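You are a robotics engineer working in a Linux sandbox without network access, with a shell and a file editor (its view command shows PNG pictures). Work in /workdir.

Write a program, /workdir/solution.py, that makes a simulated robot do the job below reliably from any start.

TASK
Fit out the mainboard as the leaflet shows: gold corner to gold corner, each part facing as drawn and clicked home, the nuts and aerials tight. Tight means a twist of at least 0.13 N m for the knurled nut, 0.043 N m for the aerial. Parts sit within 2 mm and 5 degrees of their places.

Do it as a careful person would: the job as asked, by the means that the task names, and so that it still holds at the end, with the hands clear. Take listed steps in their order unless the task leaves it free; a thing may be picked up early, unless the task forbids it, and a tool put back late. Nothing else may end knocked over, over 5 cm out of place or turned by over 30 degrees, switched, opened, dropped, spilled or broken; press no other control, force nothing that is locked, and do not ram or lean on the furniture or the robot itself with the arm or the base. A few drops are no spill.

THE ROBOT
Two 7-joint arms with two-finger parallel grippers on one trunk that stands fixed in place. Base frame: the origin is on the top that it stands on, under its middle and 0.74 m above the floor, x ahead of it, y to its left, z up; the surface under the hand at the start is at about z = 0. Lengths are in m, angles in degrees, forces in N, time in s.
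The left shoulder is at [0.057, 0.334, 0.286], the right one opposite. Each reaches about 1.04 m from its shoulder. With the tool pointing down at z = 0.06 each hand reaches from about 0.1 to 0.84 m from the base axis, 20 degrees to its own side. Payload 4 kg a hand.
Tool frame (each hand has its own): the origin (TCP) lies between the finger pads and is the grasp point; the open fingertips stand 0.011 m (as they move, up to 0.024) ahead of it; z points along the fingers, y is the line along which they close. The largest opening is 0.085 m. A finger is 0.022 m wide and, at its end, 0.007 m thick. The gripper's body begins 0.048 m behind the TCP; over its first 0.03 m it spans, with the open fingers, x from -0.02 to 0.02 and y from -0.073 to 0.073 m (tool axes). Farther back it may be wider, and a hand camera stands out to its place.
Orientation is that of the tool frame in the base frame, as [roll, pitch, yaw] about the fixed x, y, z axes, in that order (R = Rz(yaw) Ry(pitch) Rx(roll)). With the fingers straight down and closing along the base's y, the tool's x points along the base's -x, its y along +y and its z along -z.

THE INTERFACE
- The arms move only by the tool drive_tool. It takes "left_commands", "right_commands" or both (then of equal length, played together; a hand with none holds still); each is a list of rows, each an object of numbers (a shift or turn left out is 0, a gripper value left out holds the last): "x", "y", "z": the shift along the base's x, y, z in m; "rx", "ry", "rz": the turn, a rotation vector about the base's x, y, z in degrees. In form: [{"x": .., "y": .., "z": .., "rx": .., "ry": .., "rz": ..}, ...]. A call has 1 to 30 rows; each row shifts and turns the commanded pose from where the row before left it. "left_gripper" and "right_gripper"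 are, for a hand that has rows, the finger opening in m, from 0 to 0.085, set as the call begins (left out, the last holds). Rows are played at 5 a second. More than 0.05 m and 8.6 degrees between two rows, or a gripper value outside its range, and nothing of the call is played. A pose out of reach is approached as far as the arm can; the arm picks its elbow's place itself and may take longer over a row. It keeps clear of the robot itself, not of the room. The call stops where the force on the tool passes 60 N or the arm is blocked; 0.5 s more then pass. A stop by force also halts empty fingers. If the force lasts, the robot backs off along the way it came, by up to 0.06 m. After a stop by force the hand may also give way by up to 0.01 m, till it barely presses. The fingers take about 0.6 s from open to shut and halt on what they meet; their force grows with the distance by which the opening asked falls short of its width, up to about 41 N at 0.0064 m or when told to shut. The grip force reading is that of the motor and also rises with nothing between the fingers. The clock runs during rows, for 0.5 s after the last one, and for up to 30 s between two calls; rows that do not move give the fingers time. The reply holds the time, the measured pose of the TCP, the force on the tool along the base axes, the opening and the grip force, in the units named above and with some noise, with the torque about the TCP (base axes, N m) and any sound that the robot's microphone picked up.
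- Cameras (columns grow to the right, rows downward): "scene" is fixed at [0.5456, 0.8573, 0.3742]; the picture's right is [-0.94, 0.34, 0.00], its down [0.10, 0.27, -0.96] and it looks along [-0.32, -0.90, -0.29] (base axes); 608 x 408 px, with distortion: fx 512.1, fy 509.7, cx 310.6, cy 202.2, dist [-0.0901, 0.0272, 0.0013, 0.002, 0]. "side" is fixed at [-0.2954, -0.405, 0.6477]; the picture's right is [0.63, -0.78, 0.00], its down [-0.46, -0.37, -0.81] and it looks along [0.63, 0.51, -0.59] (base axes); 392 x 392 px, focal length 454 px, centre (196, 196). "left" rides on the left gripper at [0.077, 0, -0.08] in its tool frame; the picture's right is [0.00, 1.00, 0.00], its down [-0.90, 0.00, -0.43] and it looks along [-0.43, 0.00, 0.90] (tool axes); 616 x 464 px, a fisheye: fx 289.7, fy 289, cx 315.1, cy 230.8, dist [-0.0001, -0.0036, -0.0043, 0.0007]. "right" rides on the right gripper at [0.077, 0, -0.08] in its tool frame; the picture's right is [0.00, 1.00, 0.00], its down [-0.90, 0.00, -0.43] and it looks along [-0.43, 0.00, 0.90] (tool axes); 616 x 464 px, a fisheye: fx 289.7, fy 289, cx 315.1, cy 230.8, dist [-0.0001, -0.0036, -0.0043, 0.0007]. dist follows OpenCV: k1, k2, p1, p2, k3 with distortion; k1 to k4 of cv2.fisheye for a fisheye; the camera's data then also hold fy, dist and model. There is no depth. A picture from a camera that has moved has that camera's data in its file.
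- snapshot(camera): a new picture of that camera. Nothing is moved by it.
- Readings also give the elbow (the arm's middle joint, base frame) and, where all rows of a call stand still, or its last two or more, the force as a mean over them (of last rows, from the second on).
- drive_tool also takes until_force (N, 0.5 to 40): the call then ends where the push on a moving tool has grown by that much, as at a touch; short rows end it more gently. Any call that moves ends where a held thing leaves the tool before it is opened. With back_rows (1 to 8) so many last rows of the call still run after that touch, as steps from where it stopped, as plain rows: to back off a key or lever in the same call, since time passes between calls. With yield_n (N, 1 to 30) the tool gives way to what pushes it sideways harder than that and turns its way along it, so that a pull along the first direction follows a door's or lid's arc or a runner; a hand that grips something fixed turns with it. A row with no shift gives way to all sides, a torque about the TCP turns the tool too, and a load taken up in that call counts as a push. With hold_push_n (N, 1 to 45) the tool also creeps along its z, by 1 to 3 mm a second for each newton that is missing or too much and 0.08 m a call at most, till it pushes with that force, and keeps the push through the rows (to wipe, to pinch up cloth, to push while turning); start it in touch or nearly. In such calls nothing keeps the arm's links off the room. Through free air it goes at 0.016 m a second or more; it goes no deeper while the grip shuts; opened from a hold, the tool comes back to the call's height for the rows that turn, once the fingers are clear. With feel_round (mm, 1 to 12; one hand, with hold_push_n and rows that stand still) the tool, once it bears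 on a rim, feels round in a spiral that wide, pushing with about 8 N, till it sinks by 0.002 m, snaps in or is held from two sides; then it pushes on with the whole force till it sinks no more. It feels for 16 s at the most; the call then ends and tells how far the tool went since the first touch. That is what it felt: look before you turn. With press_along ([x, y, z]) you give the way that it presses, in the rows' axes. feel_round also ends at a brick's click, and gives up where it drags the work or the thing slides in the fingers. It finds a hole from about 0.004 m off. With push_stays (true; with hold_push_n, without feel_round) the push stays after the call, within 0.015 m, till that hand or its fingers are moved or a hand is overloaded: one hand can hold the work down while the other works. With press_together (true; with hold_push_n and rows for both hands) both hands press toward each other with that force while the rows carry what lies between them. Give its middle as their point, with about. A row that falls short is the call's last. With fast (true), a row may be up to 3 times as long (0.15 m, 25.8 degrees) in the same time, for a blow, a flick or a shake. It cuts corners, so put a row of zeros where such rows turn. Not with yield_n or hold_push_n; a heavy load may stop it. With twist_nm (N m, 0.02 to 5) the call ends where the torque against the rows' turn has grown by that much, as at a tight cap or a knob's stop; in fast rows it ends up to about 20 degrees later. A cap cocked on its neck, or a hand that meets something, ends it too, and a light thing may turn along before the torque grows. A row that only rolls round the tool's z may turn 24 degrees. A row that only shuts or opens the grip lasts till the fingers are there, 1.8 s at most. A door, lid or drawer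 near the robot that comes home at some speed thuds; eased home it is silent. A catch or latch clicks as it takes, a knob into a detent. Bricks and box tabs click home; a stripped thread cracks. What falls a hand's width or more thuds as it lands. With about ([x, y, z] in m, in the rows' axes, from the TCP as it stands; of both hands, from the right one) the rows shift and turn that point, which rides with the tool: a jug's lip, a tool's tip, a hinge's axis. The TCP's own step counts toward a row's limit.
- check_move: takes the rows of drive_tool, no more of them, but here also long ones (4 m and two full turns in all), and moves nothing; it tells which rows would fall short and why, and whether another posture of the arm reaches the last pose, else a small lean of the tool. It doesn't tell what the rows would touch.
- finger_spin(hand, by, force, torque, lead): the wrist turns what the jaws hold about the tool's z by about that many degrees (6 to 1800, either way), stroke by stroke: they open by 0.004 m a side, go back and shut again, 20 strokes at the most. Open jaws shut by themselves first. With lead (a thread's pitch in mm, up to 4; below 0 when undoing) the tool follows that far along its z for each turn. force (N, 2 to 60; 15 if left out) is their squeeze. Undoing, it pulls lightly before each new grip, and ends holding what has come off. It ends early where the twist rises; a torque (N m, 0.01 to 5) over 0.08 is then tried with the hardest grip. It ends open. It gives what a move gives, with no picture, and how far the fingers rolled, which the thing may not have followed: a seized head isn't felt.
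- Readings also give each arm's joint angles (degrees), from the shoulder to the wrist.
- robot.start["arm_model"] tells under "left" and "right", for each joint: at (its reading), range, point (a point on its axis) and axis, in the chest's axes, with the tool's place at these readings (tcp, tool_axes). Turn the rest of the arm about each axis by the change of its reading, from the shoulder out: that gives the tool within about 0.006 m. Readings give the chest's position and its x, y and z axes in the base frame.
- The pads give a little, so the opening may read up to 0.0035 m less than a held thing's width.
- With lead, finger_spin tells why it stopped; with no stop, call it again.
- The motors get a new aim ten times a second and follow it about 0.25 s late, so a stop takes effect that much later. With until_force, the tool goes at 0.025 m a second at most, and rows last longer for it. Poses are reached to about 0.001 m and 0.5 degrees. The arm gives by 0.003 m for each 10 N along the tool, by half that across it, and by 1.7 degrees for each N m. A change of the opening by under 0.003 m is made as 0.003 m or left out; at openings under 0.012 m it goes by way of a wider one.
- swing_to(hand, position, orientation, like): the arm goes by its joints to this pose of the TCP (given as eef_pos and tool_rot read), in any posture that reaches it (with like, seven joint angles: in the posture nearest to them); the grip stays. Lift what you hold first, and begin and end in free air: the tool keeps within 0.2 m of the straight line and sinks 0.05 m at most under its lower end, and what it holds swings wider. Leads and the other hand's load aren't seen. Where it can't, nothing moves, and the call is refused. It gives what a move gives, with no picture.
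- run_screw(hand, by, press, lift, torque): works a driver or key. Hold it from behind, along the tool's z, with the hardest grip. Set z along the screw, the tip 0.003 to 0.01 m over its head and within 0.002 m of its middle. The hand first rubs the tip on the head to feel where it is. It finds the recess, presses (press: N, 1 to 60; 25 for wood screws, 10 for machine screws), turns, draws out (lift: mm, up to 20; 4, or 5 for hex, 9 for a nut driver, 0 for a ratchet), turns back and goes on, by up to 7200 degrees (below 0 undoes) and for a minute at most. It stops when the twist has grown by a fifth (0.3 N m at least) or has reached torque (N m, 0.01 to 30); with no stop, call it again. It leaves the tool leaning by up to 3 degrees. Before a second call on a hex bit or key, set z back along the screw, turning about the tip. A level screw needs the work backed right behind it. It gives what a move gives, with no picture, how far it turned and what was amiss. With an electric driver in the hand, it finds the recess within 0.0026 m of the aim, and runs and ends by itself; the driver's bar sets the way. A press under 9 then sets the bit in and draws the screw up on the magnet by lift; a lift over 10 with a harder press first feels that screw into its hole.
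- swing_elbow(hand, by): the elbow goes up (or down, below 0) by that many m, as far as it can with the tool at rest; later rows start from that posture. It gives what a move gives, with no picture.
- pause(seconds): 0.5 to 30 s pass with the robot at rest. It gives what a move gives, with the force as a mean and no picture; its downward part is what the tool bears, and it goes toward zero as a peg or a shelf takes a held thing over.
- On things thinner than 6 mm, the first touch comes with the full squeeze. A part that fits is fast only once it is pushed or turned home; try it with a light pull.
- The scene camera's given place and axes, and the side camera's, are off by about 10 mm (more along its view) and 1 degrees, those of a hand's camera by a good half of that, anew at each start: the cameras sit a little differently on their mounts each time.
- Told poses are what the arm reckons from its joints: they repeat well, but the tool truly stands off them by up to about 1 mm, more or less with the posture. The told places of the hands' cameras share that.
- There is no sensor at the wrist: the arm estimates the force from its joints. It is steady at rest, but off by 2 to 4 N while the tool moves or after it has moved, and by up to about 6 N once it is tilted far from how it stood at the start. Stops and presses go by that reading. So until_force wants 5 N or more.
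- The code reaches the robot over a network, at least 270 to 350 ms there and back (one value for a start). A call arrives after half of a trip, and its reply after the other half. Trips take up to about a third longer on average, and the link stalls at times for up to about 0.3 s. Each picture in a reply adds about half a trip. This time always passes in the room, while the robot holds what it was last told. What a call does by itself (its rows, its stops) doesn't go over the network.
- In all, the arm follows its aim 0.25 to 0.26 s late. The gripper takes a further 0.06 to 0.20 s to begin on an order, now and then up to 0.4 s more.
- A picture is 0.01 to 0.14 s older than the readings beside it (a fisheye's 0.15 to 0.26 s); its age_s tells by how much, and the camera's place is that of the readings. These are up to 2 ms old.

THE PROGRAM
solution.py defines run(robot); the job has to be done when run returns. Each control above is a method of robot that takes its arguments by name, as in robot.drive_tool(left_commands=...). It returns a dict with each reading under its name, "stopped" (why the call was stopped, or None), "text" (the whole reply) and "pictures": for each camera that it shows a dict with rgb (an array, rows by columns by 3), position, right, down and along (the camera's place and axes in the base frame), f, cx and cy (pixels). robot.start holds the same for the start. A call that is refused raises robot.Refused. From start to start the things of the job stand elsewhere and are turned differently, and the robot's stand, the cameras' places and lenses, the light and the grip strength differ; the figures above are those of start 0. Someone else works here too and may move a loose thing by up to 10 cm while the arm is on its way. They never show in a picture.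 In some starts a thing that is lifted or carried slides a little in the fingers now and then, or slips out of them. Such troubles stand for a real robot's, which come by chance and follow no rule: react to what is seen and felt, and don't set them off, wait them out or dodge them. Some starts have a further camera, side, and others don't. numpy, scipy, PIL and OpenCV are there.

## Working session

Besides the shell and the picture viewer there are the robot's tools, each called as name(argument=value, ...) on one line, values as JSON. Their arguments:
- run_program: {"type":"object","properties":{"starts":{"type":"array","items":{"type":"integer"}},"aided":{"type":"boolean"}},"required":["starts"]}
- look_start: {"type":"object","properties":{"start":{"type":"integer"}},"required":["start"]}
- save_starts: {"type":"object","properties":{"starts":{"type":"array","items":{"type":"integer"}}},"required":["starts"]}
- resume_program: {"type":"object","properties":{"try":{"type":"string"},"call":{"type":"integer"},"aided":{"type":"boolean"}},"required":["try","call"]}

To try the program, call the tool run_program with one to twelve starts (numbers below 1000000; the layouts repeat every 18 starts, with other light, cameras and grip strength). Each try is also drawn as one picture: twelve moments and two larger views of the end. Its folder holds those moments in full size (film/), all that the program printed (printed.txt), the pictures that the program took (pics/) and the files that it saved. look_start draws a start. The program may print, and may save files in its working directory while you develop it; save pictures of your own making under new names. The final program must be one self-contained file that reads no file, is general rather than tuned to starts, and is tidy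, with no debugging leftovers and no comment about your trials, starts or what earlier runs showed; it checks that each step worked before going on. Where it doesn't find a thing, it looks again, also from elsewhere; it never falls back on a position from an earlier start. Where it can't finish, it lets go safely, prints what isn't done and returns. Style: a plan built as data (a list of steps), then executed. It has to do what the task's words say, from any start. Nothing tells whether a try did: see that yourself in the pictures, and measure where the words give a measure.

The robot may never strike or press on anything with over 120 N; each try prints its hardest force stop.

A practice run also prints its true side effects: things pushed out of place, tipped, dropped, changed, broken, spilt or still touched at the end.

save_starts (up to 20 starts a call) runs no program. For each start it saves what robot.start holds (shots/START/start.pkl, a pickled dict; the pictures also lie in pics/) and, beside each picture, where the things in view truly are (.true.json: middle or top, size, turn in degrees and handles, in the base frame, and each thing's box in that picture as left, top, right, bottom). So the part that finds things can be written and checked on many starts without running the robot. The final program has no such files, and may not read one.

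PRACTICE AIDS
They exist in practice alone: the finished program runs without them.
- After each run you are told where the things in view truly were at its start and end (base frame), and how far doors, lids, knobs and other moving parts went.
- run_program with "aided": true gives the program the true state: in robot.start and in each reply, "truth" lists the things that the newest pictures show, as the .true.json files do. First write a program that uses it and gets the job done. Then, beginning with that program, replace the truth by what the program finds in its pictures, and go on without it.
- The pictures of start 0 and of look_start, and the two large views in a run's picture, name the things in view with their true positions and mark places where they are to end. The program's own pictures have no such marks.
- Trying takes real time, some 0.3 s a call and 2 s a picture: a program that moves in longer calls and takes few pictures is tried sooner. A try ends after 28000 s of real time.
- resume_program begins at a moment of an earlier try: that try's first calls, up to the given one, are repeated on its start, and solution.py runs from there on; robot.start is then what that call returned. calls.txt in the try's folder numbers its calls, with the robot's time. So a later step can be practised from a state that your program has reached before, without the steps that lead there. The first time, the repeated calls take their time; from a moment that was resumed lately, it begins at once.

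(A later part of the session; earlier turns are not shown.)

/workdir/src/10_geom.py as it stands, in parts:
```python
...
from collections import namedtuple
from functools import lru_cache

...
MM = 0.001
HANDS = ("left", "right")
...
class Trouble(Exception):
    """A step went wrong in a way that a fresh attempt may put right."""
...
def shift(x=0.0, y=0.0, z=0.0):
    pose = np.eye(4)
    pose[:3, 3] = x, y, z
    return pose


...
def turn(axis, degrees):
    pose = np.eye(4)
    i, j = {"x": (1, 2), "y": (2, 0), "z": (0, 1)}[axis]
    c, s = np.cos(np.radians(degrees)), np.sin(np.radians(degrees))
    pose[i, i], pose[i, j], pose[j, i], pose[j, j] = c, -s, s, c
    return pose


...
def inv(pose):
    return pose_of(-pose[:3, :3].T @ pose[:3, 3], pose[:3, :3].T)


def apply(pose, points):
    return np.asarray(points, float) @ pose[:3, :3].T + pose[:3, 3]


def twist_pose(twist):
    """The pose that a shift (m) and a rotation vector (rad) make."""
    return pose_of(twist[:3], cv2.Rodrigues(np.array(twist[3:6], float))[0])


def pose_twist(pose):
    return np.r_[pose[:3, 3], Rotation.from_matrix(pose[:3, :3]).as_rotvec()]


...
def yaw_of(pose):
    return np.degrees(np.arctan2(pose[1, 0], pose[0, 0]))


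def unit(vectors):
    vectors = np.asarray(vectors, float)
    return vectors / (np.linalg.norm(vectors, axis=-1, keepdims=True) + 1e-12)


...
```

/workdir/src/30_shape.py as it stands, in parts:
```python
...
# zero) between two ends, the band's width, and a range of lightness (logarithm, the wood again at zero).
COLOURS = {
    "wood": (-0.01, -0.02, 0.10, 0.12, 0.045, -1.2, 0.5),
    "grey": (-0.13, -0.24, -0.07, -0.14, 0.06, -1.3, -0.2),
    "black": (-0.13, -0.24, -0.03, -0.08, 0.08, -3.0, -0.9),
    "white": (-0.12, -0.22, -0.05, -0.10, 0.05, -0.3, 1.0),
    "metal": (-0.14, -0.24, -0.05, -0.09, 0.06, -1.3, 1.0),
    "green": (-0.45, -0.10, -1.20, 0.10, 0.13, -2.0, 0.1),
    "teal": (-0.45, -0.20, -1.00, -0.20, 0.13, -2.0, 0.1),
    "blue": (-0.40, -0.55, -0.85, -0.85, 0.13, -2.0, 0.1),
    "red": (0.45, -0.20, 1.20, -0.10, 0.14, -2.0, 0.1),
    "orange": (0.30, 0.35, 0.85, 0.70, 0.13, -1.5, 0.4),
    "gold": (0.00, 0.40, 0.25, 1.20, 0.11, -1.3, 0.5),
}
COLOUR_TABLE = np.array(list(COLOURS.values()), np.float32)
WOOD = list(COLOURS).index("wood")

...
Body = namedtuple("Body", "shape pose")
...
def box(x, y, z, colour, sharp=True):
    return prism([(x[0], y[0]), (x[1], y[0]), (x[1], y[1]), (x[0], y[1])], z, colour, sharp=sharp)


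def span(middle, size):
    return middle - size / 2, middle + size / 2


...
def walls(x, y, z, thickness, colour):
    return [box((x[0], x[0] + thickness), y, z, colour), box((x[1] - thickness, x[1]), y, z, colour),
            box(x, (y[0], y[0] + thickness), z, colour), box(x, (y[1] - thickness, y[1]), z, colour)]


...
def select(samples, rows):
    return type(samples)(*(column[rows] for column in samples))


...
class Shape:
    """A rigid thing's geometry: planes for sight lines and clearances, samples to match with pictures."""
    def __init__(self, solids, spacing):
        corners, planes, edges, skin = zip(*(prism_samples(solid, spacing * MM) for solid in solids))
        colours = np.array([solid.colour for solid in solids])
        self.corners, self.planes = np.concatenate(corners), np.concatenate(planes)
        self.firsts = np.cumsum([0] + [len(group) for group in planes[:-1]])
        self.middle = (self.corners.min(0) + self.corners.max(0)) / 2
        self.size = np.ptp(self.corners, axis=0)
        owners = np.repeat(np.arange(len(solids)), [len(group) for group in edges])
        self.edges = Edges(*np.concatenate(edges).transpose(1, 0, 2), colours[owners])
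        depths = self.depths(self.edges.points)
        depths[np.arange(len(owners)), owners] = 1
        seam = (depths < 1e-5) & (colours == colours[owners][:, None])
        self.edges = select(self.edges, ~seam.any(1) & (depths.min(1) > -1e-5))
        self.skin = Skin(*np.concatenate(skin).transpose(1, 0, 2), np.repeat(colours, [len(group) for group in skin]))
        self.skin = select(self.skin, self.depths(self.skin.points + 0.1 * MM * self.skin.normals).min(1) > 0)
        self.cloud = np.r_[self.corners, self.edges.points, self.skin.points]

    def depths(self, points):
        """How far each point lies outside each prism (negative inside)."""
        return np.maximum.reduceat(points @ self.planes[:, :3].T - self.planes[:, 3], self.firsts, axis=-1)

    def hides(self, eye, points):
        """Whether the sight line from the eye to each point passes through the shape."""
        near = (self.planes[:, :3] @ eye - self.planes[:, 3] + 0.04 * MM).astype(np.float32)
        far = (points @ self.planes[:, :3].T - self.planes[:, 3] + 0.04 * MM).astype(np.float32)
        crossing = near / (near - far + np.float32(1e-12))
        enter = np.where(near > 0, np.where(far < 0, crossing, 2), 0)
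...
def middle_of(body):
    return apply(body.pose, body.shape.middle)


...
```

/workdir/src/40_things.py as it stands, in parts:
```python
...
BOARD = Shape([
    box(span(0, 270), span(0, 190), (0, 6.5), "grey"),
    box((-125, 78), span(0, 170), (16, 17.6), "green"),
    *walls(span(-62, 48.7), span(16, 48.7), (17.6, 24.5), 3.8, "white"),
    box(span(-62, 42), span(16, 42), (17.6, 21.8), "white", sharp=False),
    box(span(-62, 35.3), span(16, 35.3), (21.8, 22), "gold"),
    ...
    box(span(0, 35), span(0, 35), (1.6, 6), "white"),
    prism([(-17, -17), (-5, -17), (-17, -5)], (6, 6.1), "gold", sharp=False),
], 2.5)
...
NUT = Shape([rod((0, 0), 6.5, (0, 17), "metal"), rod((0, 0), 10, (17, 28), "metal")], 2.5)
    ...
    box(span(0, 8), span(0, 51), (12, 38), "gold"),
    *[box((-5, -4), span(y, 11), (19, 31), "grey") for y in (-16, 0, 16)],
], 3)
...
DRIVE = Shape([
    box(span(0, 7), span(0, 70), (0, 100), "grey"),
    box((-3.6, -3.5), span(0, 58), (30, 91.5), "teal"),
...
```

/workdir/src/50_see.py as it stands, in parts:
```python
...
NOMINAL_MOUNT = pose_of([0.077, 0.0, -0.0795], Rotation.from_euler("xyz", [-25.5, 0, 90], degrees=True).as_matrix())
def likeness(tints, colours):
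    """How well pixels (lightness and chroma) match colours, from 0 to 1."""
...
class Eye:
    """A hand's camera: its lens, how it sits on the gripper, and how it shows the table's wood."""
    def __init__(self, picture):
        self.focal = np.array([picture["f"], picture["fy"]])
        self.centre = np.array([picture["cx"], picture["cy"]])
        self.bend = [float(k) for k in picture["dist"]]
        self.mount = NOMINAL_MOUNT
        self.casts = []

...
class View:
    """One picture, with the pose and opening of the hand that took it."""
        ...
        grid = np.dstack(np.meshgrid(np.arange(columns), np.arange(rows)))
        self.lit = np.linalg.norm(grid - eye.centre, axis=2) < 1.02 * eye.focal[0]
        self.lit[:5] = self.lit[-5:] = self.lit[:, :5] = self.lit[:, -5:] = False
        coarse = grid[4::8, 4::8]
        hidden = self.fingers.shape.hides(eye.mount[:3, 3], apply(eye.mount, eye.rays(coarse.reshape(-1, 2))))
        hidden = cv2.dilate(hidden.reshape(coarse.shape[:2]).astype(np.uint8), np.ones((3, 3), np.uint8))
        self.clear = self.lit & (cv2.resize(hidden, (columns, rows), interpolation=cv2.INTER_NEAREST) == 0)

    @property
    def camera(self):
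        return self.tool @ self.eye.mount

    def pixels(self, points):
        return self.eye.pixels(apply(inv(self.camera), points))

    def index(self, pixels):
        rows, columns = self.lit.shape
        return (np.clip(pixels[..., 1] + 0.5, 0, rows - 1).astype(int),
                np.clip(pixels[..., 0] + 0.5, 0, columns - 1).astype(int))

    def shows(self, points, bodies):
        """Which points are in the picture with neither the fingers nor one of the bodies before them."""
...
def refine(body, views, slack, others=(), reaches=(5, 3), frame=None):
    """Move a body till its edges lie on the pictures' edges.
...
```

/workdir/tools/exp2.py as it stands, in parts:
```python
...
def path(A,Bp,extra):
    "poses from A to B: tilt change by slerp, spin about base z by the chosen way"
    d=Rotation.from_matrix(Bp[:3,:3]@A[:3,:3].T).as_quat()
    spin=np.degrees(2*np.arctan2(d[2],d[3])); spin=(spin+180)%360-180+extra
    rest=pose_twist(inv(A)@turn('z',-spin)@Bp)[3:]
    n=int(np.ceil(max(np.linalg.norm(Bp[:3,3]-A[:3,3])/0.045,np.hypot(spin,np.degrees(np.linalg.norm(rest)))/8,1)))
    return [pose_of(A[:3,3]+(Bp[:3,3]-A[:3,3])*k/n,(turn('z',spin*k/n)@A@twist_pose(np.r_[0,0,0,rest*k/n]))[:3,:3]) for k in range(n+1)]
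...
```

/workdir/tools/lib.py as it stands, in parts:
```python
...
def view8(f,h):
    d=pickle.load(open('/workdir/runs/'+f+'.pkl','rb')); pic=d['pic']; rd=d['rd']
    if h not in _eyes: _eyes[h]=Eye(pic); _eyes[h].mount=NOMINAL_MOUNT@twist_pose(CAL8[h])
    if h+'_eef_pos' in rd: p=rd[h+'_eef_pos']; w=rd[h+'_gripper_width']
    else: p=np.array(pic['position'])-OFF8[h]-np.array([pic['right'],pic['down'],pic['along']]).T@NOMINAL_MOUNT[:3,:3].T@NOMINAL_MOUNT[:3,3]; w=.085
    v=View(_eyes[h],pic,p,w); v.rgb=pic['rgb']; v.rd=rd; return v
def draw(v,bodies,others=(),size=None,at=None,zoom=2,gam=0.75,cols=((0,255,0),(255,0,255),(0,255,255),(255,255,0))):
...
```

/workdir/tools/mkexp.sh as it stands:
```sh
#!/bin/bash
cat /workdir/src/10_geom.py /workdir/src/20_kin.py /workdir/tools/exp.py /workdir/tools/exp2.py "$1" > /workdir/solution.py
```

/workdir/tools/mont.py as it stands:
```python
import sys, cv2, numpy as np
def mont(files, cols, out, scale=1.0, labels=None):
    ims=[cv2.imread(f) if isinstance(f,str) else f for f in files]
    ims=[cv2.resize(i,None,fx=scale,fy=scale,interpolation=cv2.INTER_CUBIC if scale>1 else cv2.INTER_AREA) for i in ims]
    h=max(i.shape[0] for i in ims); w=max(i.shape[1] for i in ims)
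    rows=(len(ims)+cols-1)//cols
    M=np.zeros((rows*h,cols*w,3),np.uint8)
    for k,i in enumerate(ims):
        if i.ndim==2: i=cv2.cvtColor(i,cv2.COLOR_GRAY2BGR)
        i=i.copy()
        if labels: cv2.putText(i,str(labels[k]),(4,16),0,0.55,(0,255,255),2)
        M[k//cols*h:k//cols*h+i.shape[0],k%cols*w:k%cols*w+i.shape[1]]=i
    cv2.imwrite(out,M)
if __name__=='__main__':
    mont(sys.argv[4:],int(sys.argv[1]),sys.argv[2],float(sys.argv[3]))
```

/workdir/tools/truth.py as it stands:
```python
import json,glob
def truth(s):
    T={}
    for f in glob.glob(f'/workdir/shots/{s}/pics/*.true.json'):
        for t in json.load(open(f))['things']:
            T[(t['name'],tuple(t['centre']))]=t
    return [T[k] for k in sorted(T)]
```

```bash
cd /workdir; python3 - <<'E'
s=open('src/30_shape.py').read()
s=s.replace('''        self.cloud = np.r_[self.corners, self.edges.points, self.skin.points]
''','''        self.cloud = np.r_[self.corners, self.edges.points, self.skin.points]
        self.sketch = self.sparse_samples()

    def sparse_samples(self):
        """A few samples of the open skin, with small marks well represented, and of the edges, in mixed order."""
        chance = np.random.default_rng(0)
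        open_air = [self.depths(self.skin.points + gap * MM * self.skin.normals).min(1) > 0 for gap in (3, 6, 10)]
        odds = np.all(open_air, 0) / np.sqrt(np.bincount(self.skin.colours)[self.skin.colours])
        return (select(self.skin, chance.choice(len(odds), 160, p=odds / odds.sum())),
                select(self.edges, chance.choice(len(self.edges.points), 100)))
''')
open('src/30_shape.py','w').write(s)
s=open('src/50_see.py').read()
s=s.replace('''    @property
    def camera(self):''','''    @cached_property
    def maps(self):
        """For each colour how well each pixel matches it, somewhat blurred."""
        maps = [cv2.GaussianBlur(likeness(self.tints, colour), (0, 0), 0.8) for colour in range(len(COLOURS))]
        return (255 * np.array(maps)).astype(np.uint8)

    @property
    def camera(self):''')
s=s.replace("self.focal = np.array([picture[\"f\"], picture[\"fy\"]])","self.focal = np.float32([picture[\"f\"], picture[\"fy\"]])").replace("self.centre = np.array([picture[\"cx\"], picture[\"cy\"]])","self.centre = np.float32([picture[\"cx\"], picture[\"cy\"]])")
open('src/50_see.py','w').write(s)
s=open('src/10_geom.py').read()
s=s.replace("import lru_cache","import cached_property, lru_cache")
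open('src/10_geom.py','w').write(s)
E
cat > src/55_find.py <<'E'


# ---------------------------------------------------------------- searching for a shape

CHANCE = np.random.default_rng(0)


def glance(shape, poses, view, share=1.0):
    """A quick score for many poses at once: the skin shows its colours, and they end at the outline."""
    skin, edges = (select(samples, slice(int(share * len(samples.points)))) for samples in shape.sketch)
    local = (inv(view.camera) @ poses).astype(np.float32)
    rotations, offsets = local[:, :3, :3], local[:, None, :3, 3]
    sight = unit(-(offsets @ rotations)[:, 0] - shape.middle).astype(np.float32)

    def showing(points, colours, weights):
        rows, columns = view.index(view.eye.pixels(points.astype(np.float32) @ rotations.transpose(0, 2, 1) + offsets))
        seen = weights * view.clear[rows, columns]
        return (seen * view.maps[colours, rows, columns]).sum(1) / 255, seen.sum(1), weights.sum(1) + 1e-6

    hits, seen, area = showing(skin.points, skin.colours, np.clip(sight @ skin.normals.T, 0, None))
    contour = (sight @ edges.first.T > 0) != (sight @ edges.second.T > 0)
    outward = np.cross(edges.tangents, sight[:, None])
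    outward *= np.sign((outward * (edges.first + edges.second)).sum(2, keepdims=True))
    spill, around, _ = showing(edges.points + halo_of(shape) * outward, edges.colours, contour)
    return hits / (seen + 0.1 * area) * (1 - (spill + 0.5) / (around + 1)), seen / area


def halo_of(shape):
    return np.clip(0.12 * np.median(shape.size), 3 * MM, 12 * MM)


def glance_all(shape, poses, views):
    scores, shares = np.array([glance(shape, poses, view) for view in views]).transpose(1, 0, 2)
    return (scores * shares).sum(0) / (shares.sum(0) + 0.2)


def best_views(views, point, count):
    """The views that show a place largest."""
    able = [view for view in views if view.clear[view.index(view.pixels(point))]]
    return sorted(able, key=lambda view: np.linalg.norm(view.camera[:3, 3] - point))[:count]


def distinct(shape, poses, scores, count):
    """The best poses, none of them close to a better one."""
    marks = np.concatenate([poses[:, :3, :3] @ point + poses[:, :3, 3] for point in shape.middle + np.diag(shape.size) / 2], 1)
    chosen, scores = [], scores.copy()
    while len(chosen) < count and len(scores) and scores.max() > 0:
        chosen.append(scores.argmax())
        scores[np.linalg.norm(marks - marks[chosen[-1]], axis=1) < 0.5 * shape.size.max()] = 0
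    return list(poses[chosen])


def proposals(shape, rests, view, centre, radius, count):
    """Likely poses for a shape that stands in one of its rests, within a radius of a place."""
    step = 1.3 * halo_of(shape)
    spots = np.arange(-radius, radius, step)
    spots = np.array([(x, y, 0) for x in spots for y in spots if np.hypot(x, y) < radius]) + [*centre[:2], 0]
    colours = np.unique(shape.skin.colours)
    found = []
    for rest in rests:
        middle = apply(rest, shape.middle)
        rows, columns = view.index(view.pixels(spots + [0, 0, middle[2]]))
        likely = view.clear[rows, columns] & (view.maps[:, rows, columns][colours].max(0) > 70)
        likely &= np.linalg.norm(spots - view.camera[:3, 3], axis=1) < 0.55
        lever = np.linalg.norm(apply(rest, shape.corners)[:, :2] - middle[:2], axis=1).max()
        for yaw in np.linspace(0, 360, int(4.5 * lever / step), endpoint=False) if likely.any() else ():
            poses = np.tile(turn("z", yaw) @ shift(-middle[0], -middle[1]) @ rest, (likely.sum(), 1, 1))
            poses[:, :3, 3] += spots[likely]
            found.append(poses[np.argsort(-np.prod(glance(shape, poses, view, 0.2), 0))[:150]])
    if not found:
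        return []
    poses = np.concatenate(found)
    return distinct(shape, poses, glance_all(shape, poses, [view]), count)


def polish(body, views, slack):
    """Climb to the best quick score by ever smaller random steps; slack as for refine."""
    shape, pose = body
    for scale in (1.0, 0.7, 0.45, 0.3, 0.2):
        steps = CHANCE.normal(size=(120, 6)) * np.r_[np.multiply(slack[:3], MM), np.radians(slack[3:])] * scale
        steps[0] = 0
        moves, middle = np.tile(np.eye(4), (len(steps), 1, 1)), apply(pose, shape.middle)
        moves[:, :3, :3], moves[:, :3, 3] = Rotation.from_rotvec(steps[:, 3:]).as_matrix(), middle + steps[:, :3]
        poses = moves @ shift(*-middle) @ pose
        pose = poses[glance_all(shape, poses, views).argmax()]
    return pose


def search(shape, rests, views, centre, radius, others=(), play=(1.0, 1.0)):
    """Fits of a shape near a place, best first; play is how far (mm, degrees) it may be from its rest."""
    halo = halo_of(shape) / MM
    slack = (halo, halo, play[0], play[1], play[1], np.degrees(2 * halo * MM / shape.size.max()))
    poses = [pose for view in views for pose in proposals(shape, rests, view, centre, radius, 5)]
    if not poses:
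        return []
    near = [best_views(views, apply(pose, shape.middle), 4) for pose in poses]
    scores = np.array([glance_all(shape, pose[None], chosen)[0] if chosen else 0 for pose, chosen in zip(poses, near)])
    fits = []
    for pose in distinct(shape, np.array(poses), scores, 10):
        chosen = best_views(views, apply(pose, shape.middle), 4)
        fits.append(refine(Body(shape, polish(Body(shape, pose), chosen, slack)), chosen, slack, others))
    return sorted(fits, key=lambda fit: -fit.score)


def calibrate(eye, views, board):
    """Find how a camera sits on its hand from views of the board; gives the board's fit in them."""
    marks = BOARD.edges.points[::40]
    for slack, reaches in (((12, 12, 12, 2, 2, 2), (9, 6, 4, 3)), ((2, 2, 2, 0.5, 0.5, 0.5), (3, 2))):
        sightings = []
        for view in views:
            seen = view.clear[view.index(view.pixels(apply(board, marks)))]
            if seen.mean() > 0.7:
                start = polish(Body(BOARD, board), [view], (8, 8, 5, 0, 0, 2)) if slack[0] > 5 else board
                fit = refine(Body(BOARD, start), [view], slack, reaches=reaches)
                sightings.append((fit.score, view, marks[seen], view.pixels(apply(fit.pose, marks[seen]))))
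        sightings = [sighting for sighting in sightings if sighting[0] > 0.75 * max(each[0] for each in sightings)]
        if len(sightings) < 3:
            raise Trouble("too few good views of the board")
        flat = shift(*board[:2, 3]) @ turn("z", yaw_of(board))

        def misses(x):
            mount, pose = NOMINAL_MOUNT @ twist_pose(x[:6]), flat @ twist_pose(x[6:])
            errors = [(eye.pixels(apply(inv(view.tool @ mount) @ pose, points)) - pixels).ravel()
                      for _, view, points, pixels in sightings]
            return np.concatenate([*errors, x[:6] / 0.005, x[8:11] / [0.0002, 0.0005, 0.0005]])

        solution = least_squares(misses, np.zeros(12), loss="soft_l1", x_scale=0.01).x
        eye.mount, board = NOMINAL_MOUNT @ twist_pose(solution[:6]), flat @ twist_pose(solution[6:])
    return refine(Body(BOARD, board), [sighting[1] for sighting in sightings], (1, 1, 1, 0.3, 0.3, 0.3), reaches=(2,))
E
cat >> tools/lib.py <<'E'
from truth import truth
import os
def rundir(s): return sorted(glob.glob(f'/workdir/runs/*_start{s}'))[-1]
def load(d,numbers=None,cal=True):
    "views of a run folder; mounts from cal file if there"
    eyes={}; out=[]
    files=sorted(glob.glob(d+'/v*.pkl')) if numbers is None else [f'{d}/v{n:03d}.pkl' for n in numbers]
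    for f in files:
        r=pickle.load(open(f,'rb')); h=r['hand']
        if h not in eyes: eyes[h]=Eye(r['pic'])
        eyes[h].mount=r['mount']
        v=View(eyes[h],r['pic'],r['rd'][h+'_eef_pos'],r['rd'][h+'_gripper_width']); v.rgb=r['pic']['rgb']; v.rd=r['rd']; v.hand=h; v.truth=r['truth']; v.number=int(f[-7:-4]); out.append(v)
    if cal and os.path.exists(d+'/cal.pkl'):
        c=pickle.load(open(d+'/cal.pkl','rb'))
        for h in eyes: eyes[h].mount=c[h][0]
    return out
def sdir(s): return glob.glob(f'/workdir/runs/01[789]_start{s}')[0]
def tw(T): return pose_twist(T)*np.repeat([1000,180/np.pi],3)
E
cat > tmp/t4.py <<'E'
exec(open('/workdir/tools/lib.py').read())
for s in map(int,sys.argv[1:]):
    d=sdir(s); V=load(d,cal=False); t=[t for t in truth(s%18) if 'stand' in t['name']][0]; T=shift(*t['centre'][:2])@turn('z',t['yaw']); out={}
    for h in HANDS:
        vs=[v for v in V if v.hand==h]; t0=time.time()
        f=search(BOARD,[np.eye(4)],vs[:3],(0.3,0),0.4,play=(5,1)); t1=time.time()
        c=calibrate(vs[0].eye,vs,f[0].pose); out[h]=(vs[0].eye.mount,c.pose)
        print(s,h[0],np.array([x.score for x in f[:2]]),tw(inv(T)@f[0].pose)[[0,1,5]].round(),'cal',round(c.score,2),tw(inv(T)@c.pose),'m',tw(inv(NOMINAL_MOUNT)@vs[0].eye.mount).round(1),round(t1-t0,1),round(time.time()-t1,1))
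    pickle.dump(out,open(d+'/cal.pkl','wb'))
E
export OMP_NUM_THREADS=1 OPENBLAS_NUM_THREADS=1; (python3 tmp/t4.py $(seq 18 26) > tmp/a.txt 2>&1 & python3 tmp/t4.py $(seq 27 35) > tmp/b.txt 2>&1; wait); cat tmp/a.txt tmp/b.txt
```

```text
18 l [0.39 0.21] [-10.  -6.  -1.] cal 0.52 [-0.13  0.46  0.07  0.05 -0.03 -0.17] m [  3.8  -1.8 -12.3   0.6  -0.2  -0.3] 1.8 0.7
18 r [0.44 0.21] [ 1. -5. -0.] cal 0.52 [ 0.09  0.64  0.17 -0.   -0.01 -0.17] m [  3.6   2.7 -14.3   0.4   0.3   0. ] 1.6 0.8
19 l [0.46 0.25] [3. 4. 0.] cal 0.53 [ 0.16 -0.39  0.37 -0.13 -0.   -0.45] m [ 5.  -7.2  2.4 -0.1  0.   0.5] 1.4 0.6
19 r [0.38 0.19] [11.  4. -1.] cal 0.53 [ 0.36  0.15  0.61 -0.12  0.03 -0.17] m [ 1.7  7.3  0.5 -0.4  0.6 -0.4] 1.2 0.6
20 l [0.41 0.2 ] [ 3. -1.  1.] cal 0.5 [ 0.26  0.28  0.3   0.06 -0.09  0.31] m [-1.1 -1.5 -2.2 -0.1 -0.8  0.4] 1.2 0.6
20 r [0.4  0.22] [-9. 10.  1.] cal 0.56 [-1.27  0.04  0.17  0.02  0.07  0.42] m [-1.2  5.8  5.7 -0.7 -1.  -0.2] 1.2 0.5
21 l [0.38 0.22] [9. 8. 0.] cal 0.52 [ 0.01  0.06  0.21  0.05 -0.15 -0.06] m [-2.6  0.5  5.1 -1.2  0.3  0.4] 1.6 0.8
21 r [0.45 0.19] [ 1. -4.  0.] cal 0.52 [-0.12 -0.14  0.07  0.13 -0.01  0.09] m [-0.  -2.6 -9.7 -0.5  0.1  0.2] 1.8 0.8
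22 l [0.4  0.24] [8. 4. 1.] cal 0.51 [-0.29 -0.52  0.12 -0.03 -0.    0.15] m [-3.2  3.8 -5.1 -0.8 -0.3  0.3] 1.6 0.9
22 r [0.47 0.22] [-4.  4.  0.] cal 0.55 [-0.58  0.06  0.37 -0.01 -0.05  0.32] m [-1.5  2.6  8.  -0.1 -0.   0.2] 1.7 0.8
23 l [0.48 0.25] [-2. -3. -0.] cal 0.52 [-0.25 -0.41 -0.05  0.02 -0.02 -0.29] m [-1.8  0.4 -2.1  0.6  0.   0.1] 1.7 0.8
23 r [0.47 0.25] [ 2. -1.  0.] cal 0.54 [-0.82 -0.13  0.08 -0.06  0.13 -0.2 ] m [ 0.2 -1.8  7.   0.5 -0.1  0.3] 1.7 0.8
24 l [0.38 0.2 ] [-0.  8.  1.] cal 0.54 [-0.63  0.02  0.14 -0.04 -0.05  0.4 ] m [ 4.8  4.2  0.8 -0.8  0.3  0.1] 1.9 0.9
24 r [0.42 0.22] [-10.   4.  -0.] cal 0.55 [-0.18 -0.1   0.55  0.01  0.02 -0.15] m [ 0.5  2.9  7.3 -0.6 -0.1 -0. ] 1.9 0.6
25 l [0.49 0.22] [ 2. -8.  0.] cal 0.56 [-0.49  0.6   0.01  0.07  0.02  0.  ] m [  2.3  -1.9 -11.8   0.2   0.3   0.4] 1.9 0.9
25 r [0.5  0.24] [-2. -5.  0.] cal 0.57 [ 0.21  0.69 -0.07  0.11 -0.01  0.1 ] m [ 4.2  4.6  0.8 -0.1 -0.1  0.2] 1.9 0.9
26 l [0.42 0.23] [3. 5. 1.] cal 0.55 [-0.78 -0.87  0.35 -0.04  0.04 -0.21] m [ 3.7 -0.5  1.8 -0.1 -0.8  1. ] 1.8 0.7
26 r [0.4  0.21] [-15.   5.   0.] cal 0.54 [-0.13 -0.75  0.86  0.11 -0.09  0.05] m [ 6.   5.1  6.9 -0.6  0.5  0.2] 1.6 0.7
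27 l [0.52 0.23] [-1.  1.  0.] cal 0.55 [-0.26 -0.25  0.26 -0.1  -0.02 -0.06] m [ 0.4 -1.7  7.6  0.3 -0.4 -0. ] 1.6 0.7
27 r [0.47 0.22] [-1. -6. -0.] cal 0.54 [ 0.21 -0.41 -0.09  0.03  0.03  0.08] m [ 2.6 -0.1  0.4 -0.6  0.2 -0.2] 1.2 0.6
28 l [0.45 0.22] [-2.  1.  1.] cal 0.52 [ 0.4   0.09  0.22  0.11 -0.06  0.24] m [2.4 2.8 3.2 0.7 0.3 0.4] 1.3 0.7
28 r [0.43 0.21] [ 3. -3.  1.] cal 0.52 [-0.12  0.74  0.06  0.05 -0.01  0.27] m [ 6.   0.  -5.9 -0.1 -0.7  0.5] 1.5 0.6
29 l [0.49 0.24] [-3.  1. -0.] cal 0.56 [-0.07 -0.13  0.12  0.03 -0.12 -0.01] m [ 2.6  4.3 -1.3  0.  -0.1 -0.1] 1.3 0.6
29 r [0.5  0.25] [ 1.  6. -0.] cal 0.6 [-0.21 -0.19  0.23 -0.02  0.05  0.  ] m [ -6.4   0.5 -11.1  -0.2   0.1  -0.1] 1.2 0.6
30 l [0.46 0.23] [ 6.  1. -0.] cal 0.55 [ 0.23 -0.04  0.3   0.19 -0.14  0.19] m [-4.9 -4.6 13.  -0.4 -0.   0. ] 1.6 0.7
30 r [0.47 0.21] [ 6. -1.  0.] cal 0.54 [ 0.26 -0.53  0.49  0.14 -0.09  0.28] m [-4.3 -3.4 -0.6 -0.1 -0.2 -0.3] 1.8 0.8
31 l [0.44 0.18] [5. 1. 0.] cal 0.55 [ 0.56 -0.01  0.24  0.02 -0.09 -0.05] m [-2.8  3.  -4.8 -0.3 -0.3  0.3] 1.8 0.8
31 r [0.44 0.21] [-10.   7.  -0.] cal 0.54 [-0.44  0.41  0.22  0.13  0.11  0.09] m [ 4.8  6.4  3.6 -0.  -0.1 -0.4] 1.5 0.8
32 l [0.43 0.19] [3. 3. 1.] cal 0.52 [ 0.75 -0.14  0.01 -0.01 -0.06  0.16] m [ 1.5  1.2 -2.3 -0.1 -0.7  0.3] 1.9 0.8
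32 r [0.42 0.2 ] [-2.  5.  0.] cal 0.53 [ 0.28  0.2   0.13  0.18 -0.1   0.33] m [-3.   3.3  7.4  0.2  0.3 -0. ] 2.1 0.9
33 l [0.47 0.19] [-0. -1.  0.] cal 0.52 [ 0.24  0.33  0.03 -0.03  0.17  0.16] m [-1.2  1.2 -9.8 -0.4 -0.2  0.2] 2.1 0.8
33 r [0.43 0.43] [ 6. 10. -0.] cal 0.54 [ 0.19  0.45  0.15 -0.13  0.12  0.39] m [ 3.4  2.4 -0.8 -0.5  0.5 -0.5] 1.9 0.9
34 l [0.45 0.18] [-1.  3. -0.] cal 0.53 [-0.02  0.37  0.24  0.02  0.02  0.29] m [ 3.5 -1.6 10.5  0.   0.2 -0.3] 2.0 1.0
34 r [0.48 0.2 ] [1. 1. 0.] cal 0.53 [ 0.17  0.18  0.71  0.11 -0.01  0.48] m [-2.8 -2.7 -1.4 -0.3  0.3 -0.2] 2.1 0.8
35 l [0.43 0.19] [-1.  3.  0.] cal 0.5 [ 0.    0.22  0.48 -0.01 -0.01 -0.02] m [ 4.1  0.  -0.  -0.1 -0.3  0.3] 1.6 0.7
35 r [0.49 0.25] [ 3.  2. -0.] cal 0.55 [-0.17  0.95  0.56  0.04  0.01 -0.17] m [-0.8 -1.  -2.4 -0.1 -0.3 -0.1] 1.5 0.6
```

```bash
cd /workdir; cat >> tools/lib.py <<'E'
SH={'processor':'PROCESSOR','heat sink':'HEAT_SINK','knurled nut':'NUT','small fan':'FAN','memory module':'MEMORY','power module':'POWER_MODULE','graphics card':'CARD','boot stick':'STICK','solid-state drive':'DRIVE','aerial':'AERIAL'}
def true_bodies(s,things=None):
    out=[]
    for t in things or truth(s%18):
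        if t['name'] not in SH: continue
        S=globals()[SH[t['name']]]; c=np.array(t['centre'])
        if t['tilt']<45: R=[turn('z',t['yaw'])]
        elif S is NUT: R=[turn('z',t['yaw']+a)@turn('y',90) for a in (0,90,180,270)]
        else: R=[turn('z',t['yaw']+a)@turn('y',90) for a in (0,90,180,270)]
        out.append((t['name'],[Body(S,shift(*c)@r@shift(*-S.middle)) for r in R]))
    return out
E
cat > tmp/t5.py <<'E'
exec(open('/workdir/tools/lib.py').read())
from collections import defaultdict
ST=defaultdict(list); out={}
for s in range(18,36):
    d=sdir(s); V=load(d); B=Body(BOARD,pickle.load(open(d+'/cal.pkl','rb'))['left'][1]); bodies=[]
    for n,bs in true_bodies(s):
        vs=best_views(V,middle_of(bs[0]),5)
        fs=[refine(b,vs,(1,1,.5,1,1,1),reaches=(2,)) for b in bs]; k=int(np.argmax([f.score for f in fs])); bodies.append((n,Body(bs[0].shape,fs[k].pose)))
        ST[n,'score'].append([*fs[k][1:4],k,*(middle_of(bodies[-1][1])-middle_of(bs[k]))*1000])
    out[s]=[(n,b.pose) for n,b in bodies]
    for n,b in bodies+[('board',B)]:
        sk=b.shape.skin; P=apply(b.pose,sk.points); N=sk.normals@b.pose[:3,:3].T
        for v in best_views(V,middle_of(b),5):
            r=np.flatnonzero((N*unit(v.camera[:3,3]-P)).sum(1)>0.3); r=r[::1+len(r)//500]; r=r[v.shows(P[r],[o for _,o in bodies]+[B])]
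            for c in np.unique(sk.colours[r]):
                q=r[sk.colours[r]==c]; ST[n,list(COLOURS)[c]].append(v.tints[v.index(v.pixels(P[q]))])
pickle.dump(out,open('tmp/poses.pkl','wb'))
for k in sorted(ST):
    if k[1]=='score': a=np.array(ST[k]); print(k,'min',a.min(0)[:4],'med',np.median(a,0))
for k in sorted(ST,key=lambda k:k[1]):
    if k[1]!='score':
        a=np.concatenate(ST[k]); print(f'{k[1]:7s}{k[0]:18s}',*[np.percentile(a[:,i],[10,30,50,70,90]) for i in range(3)],round(float(likeness(a,list(COLOURS).index(k[1])).mean()),2))
E
python3 tmp/t5.py
```

```text
('aerial', 'score') min [0.37 0.35 0.37 0.  ] med [0.46 0.45 0.47 0.   0.07 0.43 0.21]
('boot stick', 'score') min [0.37 0.29 0.45 0.  ] med [ 0.43  0.34  0.54  0.   -0.01 -0.05 -0.32]
('graphics card', 'score') min [0.47 0.39 0.55 0.  ] med [ 0.52  0.44  0.6   0.    0.04  0.28 -0.52]
('heat sink', 'score') min [0.62 0.47 0.77 0.  ] med [ 0.66  0.53  0.87  0.    0.05 -0.2   0.03]
('knurled nut', 'score') min [0.46 0.33 0.6  2.  ] med [ 0.6   0.42  0.8   2.   -0.09 -0.06 -0.17]
('memory module', 'score') min [0.47 0.38 0.56 0.  ] med [ 0.55  0.48  0.64  0.   -0.31  0.41 -0.33]
('power module', 'score') min [0.1  0.08 0.12 0.  ] med [0.47 0.41 0.5  0.   0.29 0.05 0.15]
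('processor', 'score') min [0.36 0.35 0.35 0.  ] med [ 0.42  0.39  0.47  0.    0.21  0.01 -0.66]
('small fan', 'score') min [0.38 0.39 0.37 0.  ] med [ 0.58  0.59  0.56  0.    0.41  0.12 -0.79]
('solid-state drive', 'score') min [0.19 0.26 0.13 0.  ] med [ 0.26  0.29  0.23  0.    0.15 -0.61 -0.5 ]
black  aerial             [-1.5  -1.36 -1.25 -1.08 -0.69] [-0.06 -0.01  0.01  0.04  0.08] [-0.16 -0.07 -0.01  0.04  0.12] 0.49
black  graphics card      [-1.35 -1.16 -1.   -0.85 -0.68] [-0.3  -0.19 -0.11 -0.07 -0.03] [-0.57 -0.41 -0.25 -0.18 -0.1 ] 0.53
black  small fan          [-1.74 -1.35 -1.08 -0.87 -0.61] [-0.2  -0.17 -0.14 -0.07  0.01] [-0.32 -0.3  -0.26 -0.17 -0.  ] 0.59
black  board              [-2.1  -1.55 -1.21 -0.95 -0.64] [-0.31 -0.21 -0.19 -0.17 -0.15] [-0.3  -0.28 -0.27 -0.24 -0.18] 0.52
blue   graphics card      [-1.07 -0.78 -0.59 -0.42 -0.16] [-0.65 -0.57 -0.5  -0.4  -0.25] [-0.8  -0.77 -0.73 -0.66 -0.51] 0.73
blue   board              [-1.51 -0.98 -0.56 -0.41 -0.21] [-1.   -0.61 -0.52 -0.45 -0.35] [-0.78 -0.72 -0.67 -0.58 -0.3 ] 0.6
gold   aerial             [-1.19 -1.   -0.89 -0.77 -0.56] [0.15 0.19 0.22 0.25 0.28] [0.28 0.45 0.59 0.76 1.02] 0.41
gold   graphics card      [-0.65 -0.55 -0.54 -0.53 -0.51] [-0.24 -0.23 -0.21 -0.2  -0.19] [-0.44 -0.42 -0.4  -0.38 -0.36] 0.0
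gold   memory module      [-1.08 -0.94 -0.82 -0.7  -0.57] [-0.13 -0.11 -0.1  -0.09 -0.06] [-0.29 -0.28 -0.27 -0.25 -0.24] 0.0
gold   power module       [-0.78 -0.37 -0.14 -0.    0.23] [-0.06  0.    0.04  0.06  0.11] [0.04 0.27 0.46 0.66 0.93] 0.61
gold   processor          [-0.26 -0.07  0.03  0.13  0.27] [-0.1  -0.06 -0.03  0.    0.05] [0.01 0.11 0.22 0.34 0.6 ] 0.4
gold   board              [-0.65 -0.5  -0.36 -0.21  0.1 ] [-0.05 -0.    0.02  0.03  0.05] [0.13 0.29 0.35 0.38 0.42] 0.69
green  processor          [-1.32 -0.97 -0.73 -0.42 -0.02] [-0.49 -0.36 -0.27 -0.2  -0.16] [-0.18 -0.11 -0.01  0.04  0.08] 0.32
green  board              [-1.1  -0.85 -0.69 -0.45  0.1 ] [-0.9  -0.7  -0.57 -0.42 -0.23] [-0.23 -0.1  -0.02  0.03  0.08] 0.74
grey   power module       [-0.59 -0.43 -0.28 -0.12  0.09] [-0.12 -0.05  0.    0.03  0.05] [-0.17  0.1   0.29  0.43  0.6 ] 0.11
grey   solid-state drive  [-0.96 -0.69 -0.59 -0.49 -0.28] [-0.12 -0.    0.04  0.08  0.13] [-0.25 -0.17 -0.13 -0.09 -0.04] 0.27
grey   board              [-1.18 -0.74 -0.53 -0.37 -0.11] [-0.23 -0.19 -0.18 -0.17 -0.15] [-0.31 -0.3  -0.29 -0.27 -0.22] 0.46
metal  boot stick         [-1.26 -1.18 -1.03 -0.91 -0.78] [-0.13 -0.12 -0.1  -0.07 -0.04] [-0.26 -0.24 -0.23 -0.18 -0.15] 0.83
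metal  graphics card      [-1.38 -1.05 -0.69 -0.44 -0.19] [-0.5  -0.15 -0.04 -0.01  0.03] [-0.73 -0.36 -0.14 -0.06  0.02] 0.37
metal  heat sink          [-0.54 -0.32 -0.18 -0.02  0.23] [-0.16 -0.15 -0.13 -0.09 -0.02] [-0.28 -0.25 -0.23 -0.17 -0.06] 0.86
metal  knurled nut        [-0.57 -0.37 -0.24 -0.1   0.24] [-0.14 -0.12 -0.08 -0.04  0.01] [-0.26 -0.21 -0.15 -0.08  0.02] 0.77
metal  board              [-1.22 -0.37 -0.12  0.07  0.46] [-0.55 -0.17 -0.15 -0.14 -0.13] [-0.29 -0.25 -0.23 -0.21  0.02] 0.66
orange boot stick         [-1.05 -0.87 -0.72 -0.5  -0.14] [-0.05  0.22  0.37  0.47  0.53] [-0.22  0.08  0.32  0.49  0.65] 0.49
orange small fan          [-0.64 -0.41 -0.26 -0.13  0.03] [0.09 0.17 0.22 0.27 0.33] [-0.05  0.08  0.16  0.26  0.44] 0.38
red    memory module      [-1.35 -1.14 -0.97 -0.71 -0.41] [0.14 0.59 0.74 0.83 0.91] [-0.27 -0.2  -0.13 -0.09 -0.05] 0.76
teal   solid-state drive  [-0.73 -0.56 -0.47 -0.37 -0.12] [-0.19 -0.16 -0.13 -0.1  -0.05] [-0.22 -0.09 -0.05 -0.03  0.  ] 0.04
white  memory module      [-0.52 -0.3  -0.14  0.02  0.42] [-0.15 -0.13 -0.12 -0.1  -0.07] [-0.26 -0.23 -0.2  -0.19 -0.16] 0.78
white  power module       [-0.36  0.01  0.27  0.41  0.5 ] [-0.15 -0.13 -0.12 -0.09  0.  ] [-0.26 -0.22 -0.19 -0.13  0.07] 0.68
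white  processor          [-0.17  0.04  0.11  0.22  0.48] [-0.18 -0.16 -0.15 -0.14 -0.09] [-0.28 -0.24 -0.22 -0.21 -0.01] 0.57
white  board              [-0.59 -0.07  0.15  0.29  0.42] [-0.22 -0.16 -0.15 -0.14 -0.11] [-0.25 -0.23 -0.21 -0.19 -0.11] 0.61
```

```bash
cd /workdir; cat > tmp/t6.py <<'E'
exec(open('/workdir/tools/lib.py').read())
PO=pickle.load(open('tmp/poses.pkl','rb')); ims=[]
for a in sys.argv[1:]:
    s,n,k,sz=a.split(':'); s=int(s); V=load(sdir(s)); name,P=[x for x in PO[s] if n in x[0]][0]; b=Body(globals()[SH[name]],P)
    for v in [best_views(V,middle_of(b),9)[int(i)] for i in k]: ims.append(draw(v,[b],size=int(sz),zoom=260/int(sz)))
mont(ims,5,'tmp/m.png')
E
python3 tmp/t6.py 24:power:012:70 31:power:01:70 18:drive:01234:130 30:drive:01:130 25:processor:012:70 20:nut:01:50 30:stick:012:60
```

```text
(no output)
```

View /workdir/tmp/m.png

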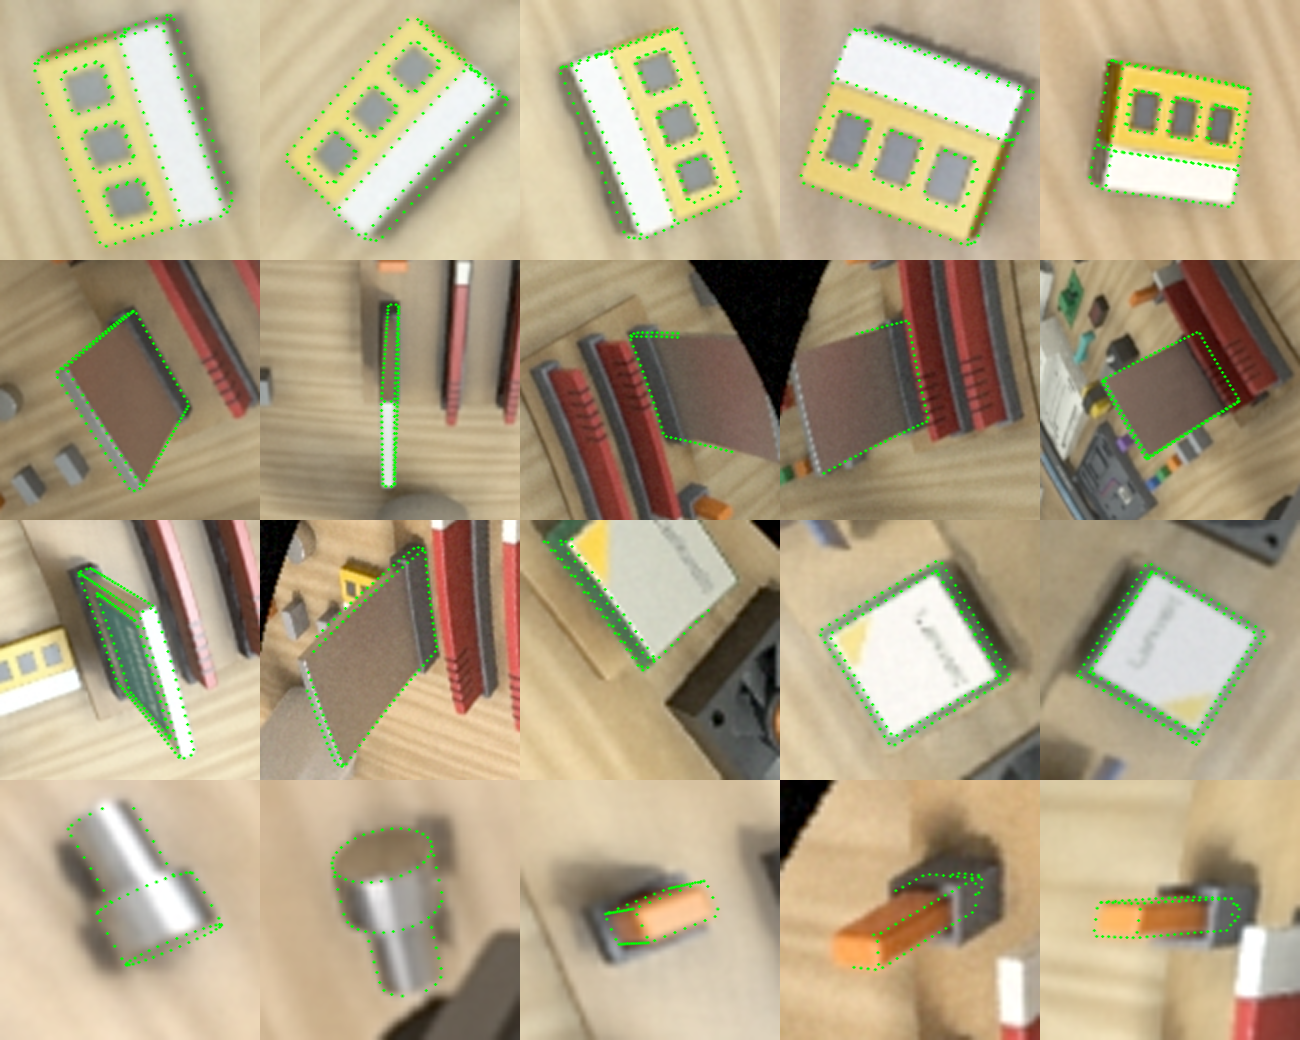

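```bash
cd /workdir; python3 - <<'E'
s=open('src/30_shape.py').read()
i=s.index('COLOURS = {'); j=s.index('COLOUR_TABLE')
s=s[:i]+'''COLOURS = {
    "wood": (-0.01, -0.02, 0.10, 0.12, 0.045, -1.2, 0.5),
    "grey": (-0.20, -0.31, -0.11, -0.19, 0.06, -1.4, 0.0),
    "black": (-0.20, -0.29, 0.02, 0.00, 0.07, -3.0, -0.8),
    "white": (-0.17, -0.28, -0.09, -0.16, 0.05, -0.45, 1.0),
    "metal": (-0.17, -0.28, -0.04, -0.10, 0.05, -1.3, 1.0),
    "mirror": (-0.17, -0.28, 0.10, -0.12, 0.06, -1.2, 1.0),
    "green": (-0.33, -0.10, -1.10, 0.08, 0.10, -2.0, 0.2),
    "teal": (-0.28, -0.18, -0.80, -0.12, 0.10, -2.0, 0.1),
    "blue": (-0.40, -0.60, -0.85, -0.85, 0.12, -2.0, 0.1),
    "red": (0.30, -0.22, 1.10, -0.05, 0.11, -2.0, 0.3),
    "orange": (0.24, 0.14, 0.62, 0.72, 0.10, -1.5, 0.4),
    "gold": (-0.02, 0.26, 0.25, 1.10, 0.09, -1.3, 0.5),
}
'''+s[j:]
open('src/30_shape.py','w').write(s)
s=open('src/40_things.py').read()
s=s.replace('(0, 100), "grey"','(0, 100), "mirror"').replace('[(-17, -17), (-5, -17), (-17, -5)]','[(-17, -17), (-6, -17), (-17, -6)]').replace('box((-5, -4), span(y, 11), (19, 31), "grey") for y in (-16, 0, 16)','box((-5, -4), span(y, 10), (20, 30.5), "grey") for y in (-15, 0, 15)')
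open('src/40_things.py','w').write(s)
E
cat > tmp/t7.py <<'E'
exec(open('/workdir/tools/lib.py').read())
def H(x,y,h,t=3.5): return Shape(walls(span(0,x+2*t),span(0,y+2*t),(0,h),t-.5,'grey'),4)
R=shift(.293,.174,.006)@turn('z',-90)
hs=[Body(H(1.6,128,6,4),R),Body(H(1.6,128,6,4),shift(0,.042)@R),Body(H(7,70,12),shift(-.02,.086)@R),Body(H(9,4,7),shift(.066,.084)@R),Body(H(12,12,12),shift(.15,.046)@R),Body(H(12,12,12),shift(.125,.09)@R),Body(H(10,51,10),shift(.115,0)@R)]
ims=[]
for k in sys.argv[1:]:
    v=view8(f'003_start8/R{k}','left'); ims.append(draw(v,hs,size=(440,330),at=(.35,.22,.01),zoom=1.5))
mont(ims,2,'tmp/m.png')
E
python3 tmp/t7.py 1 4 7 10
```

```text
(no output)
```

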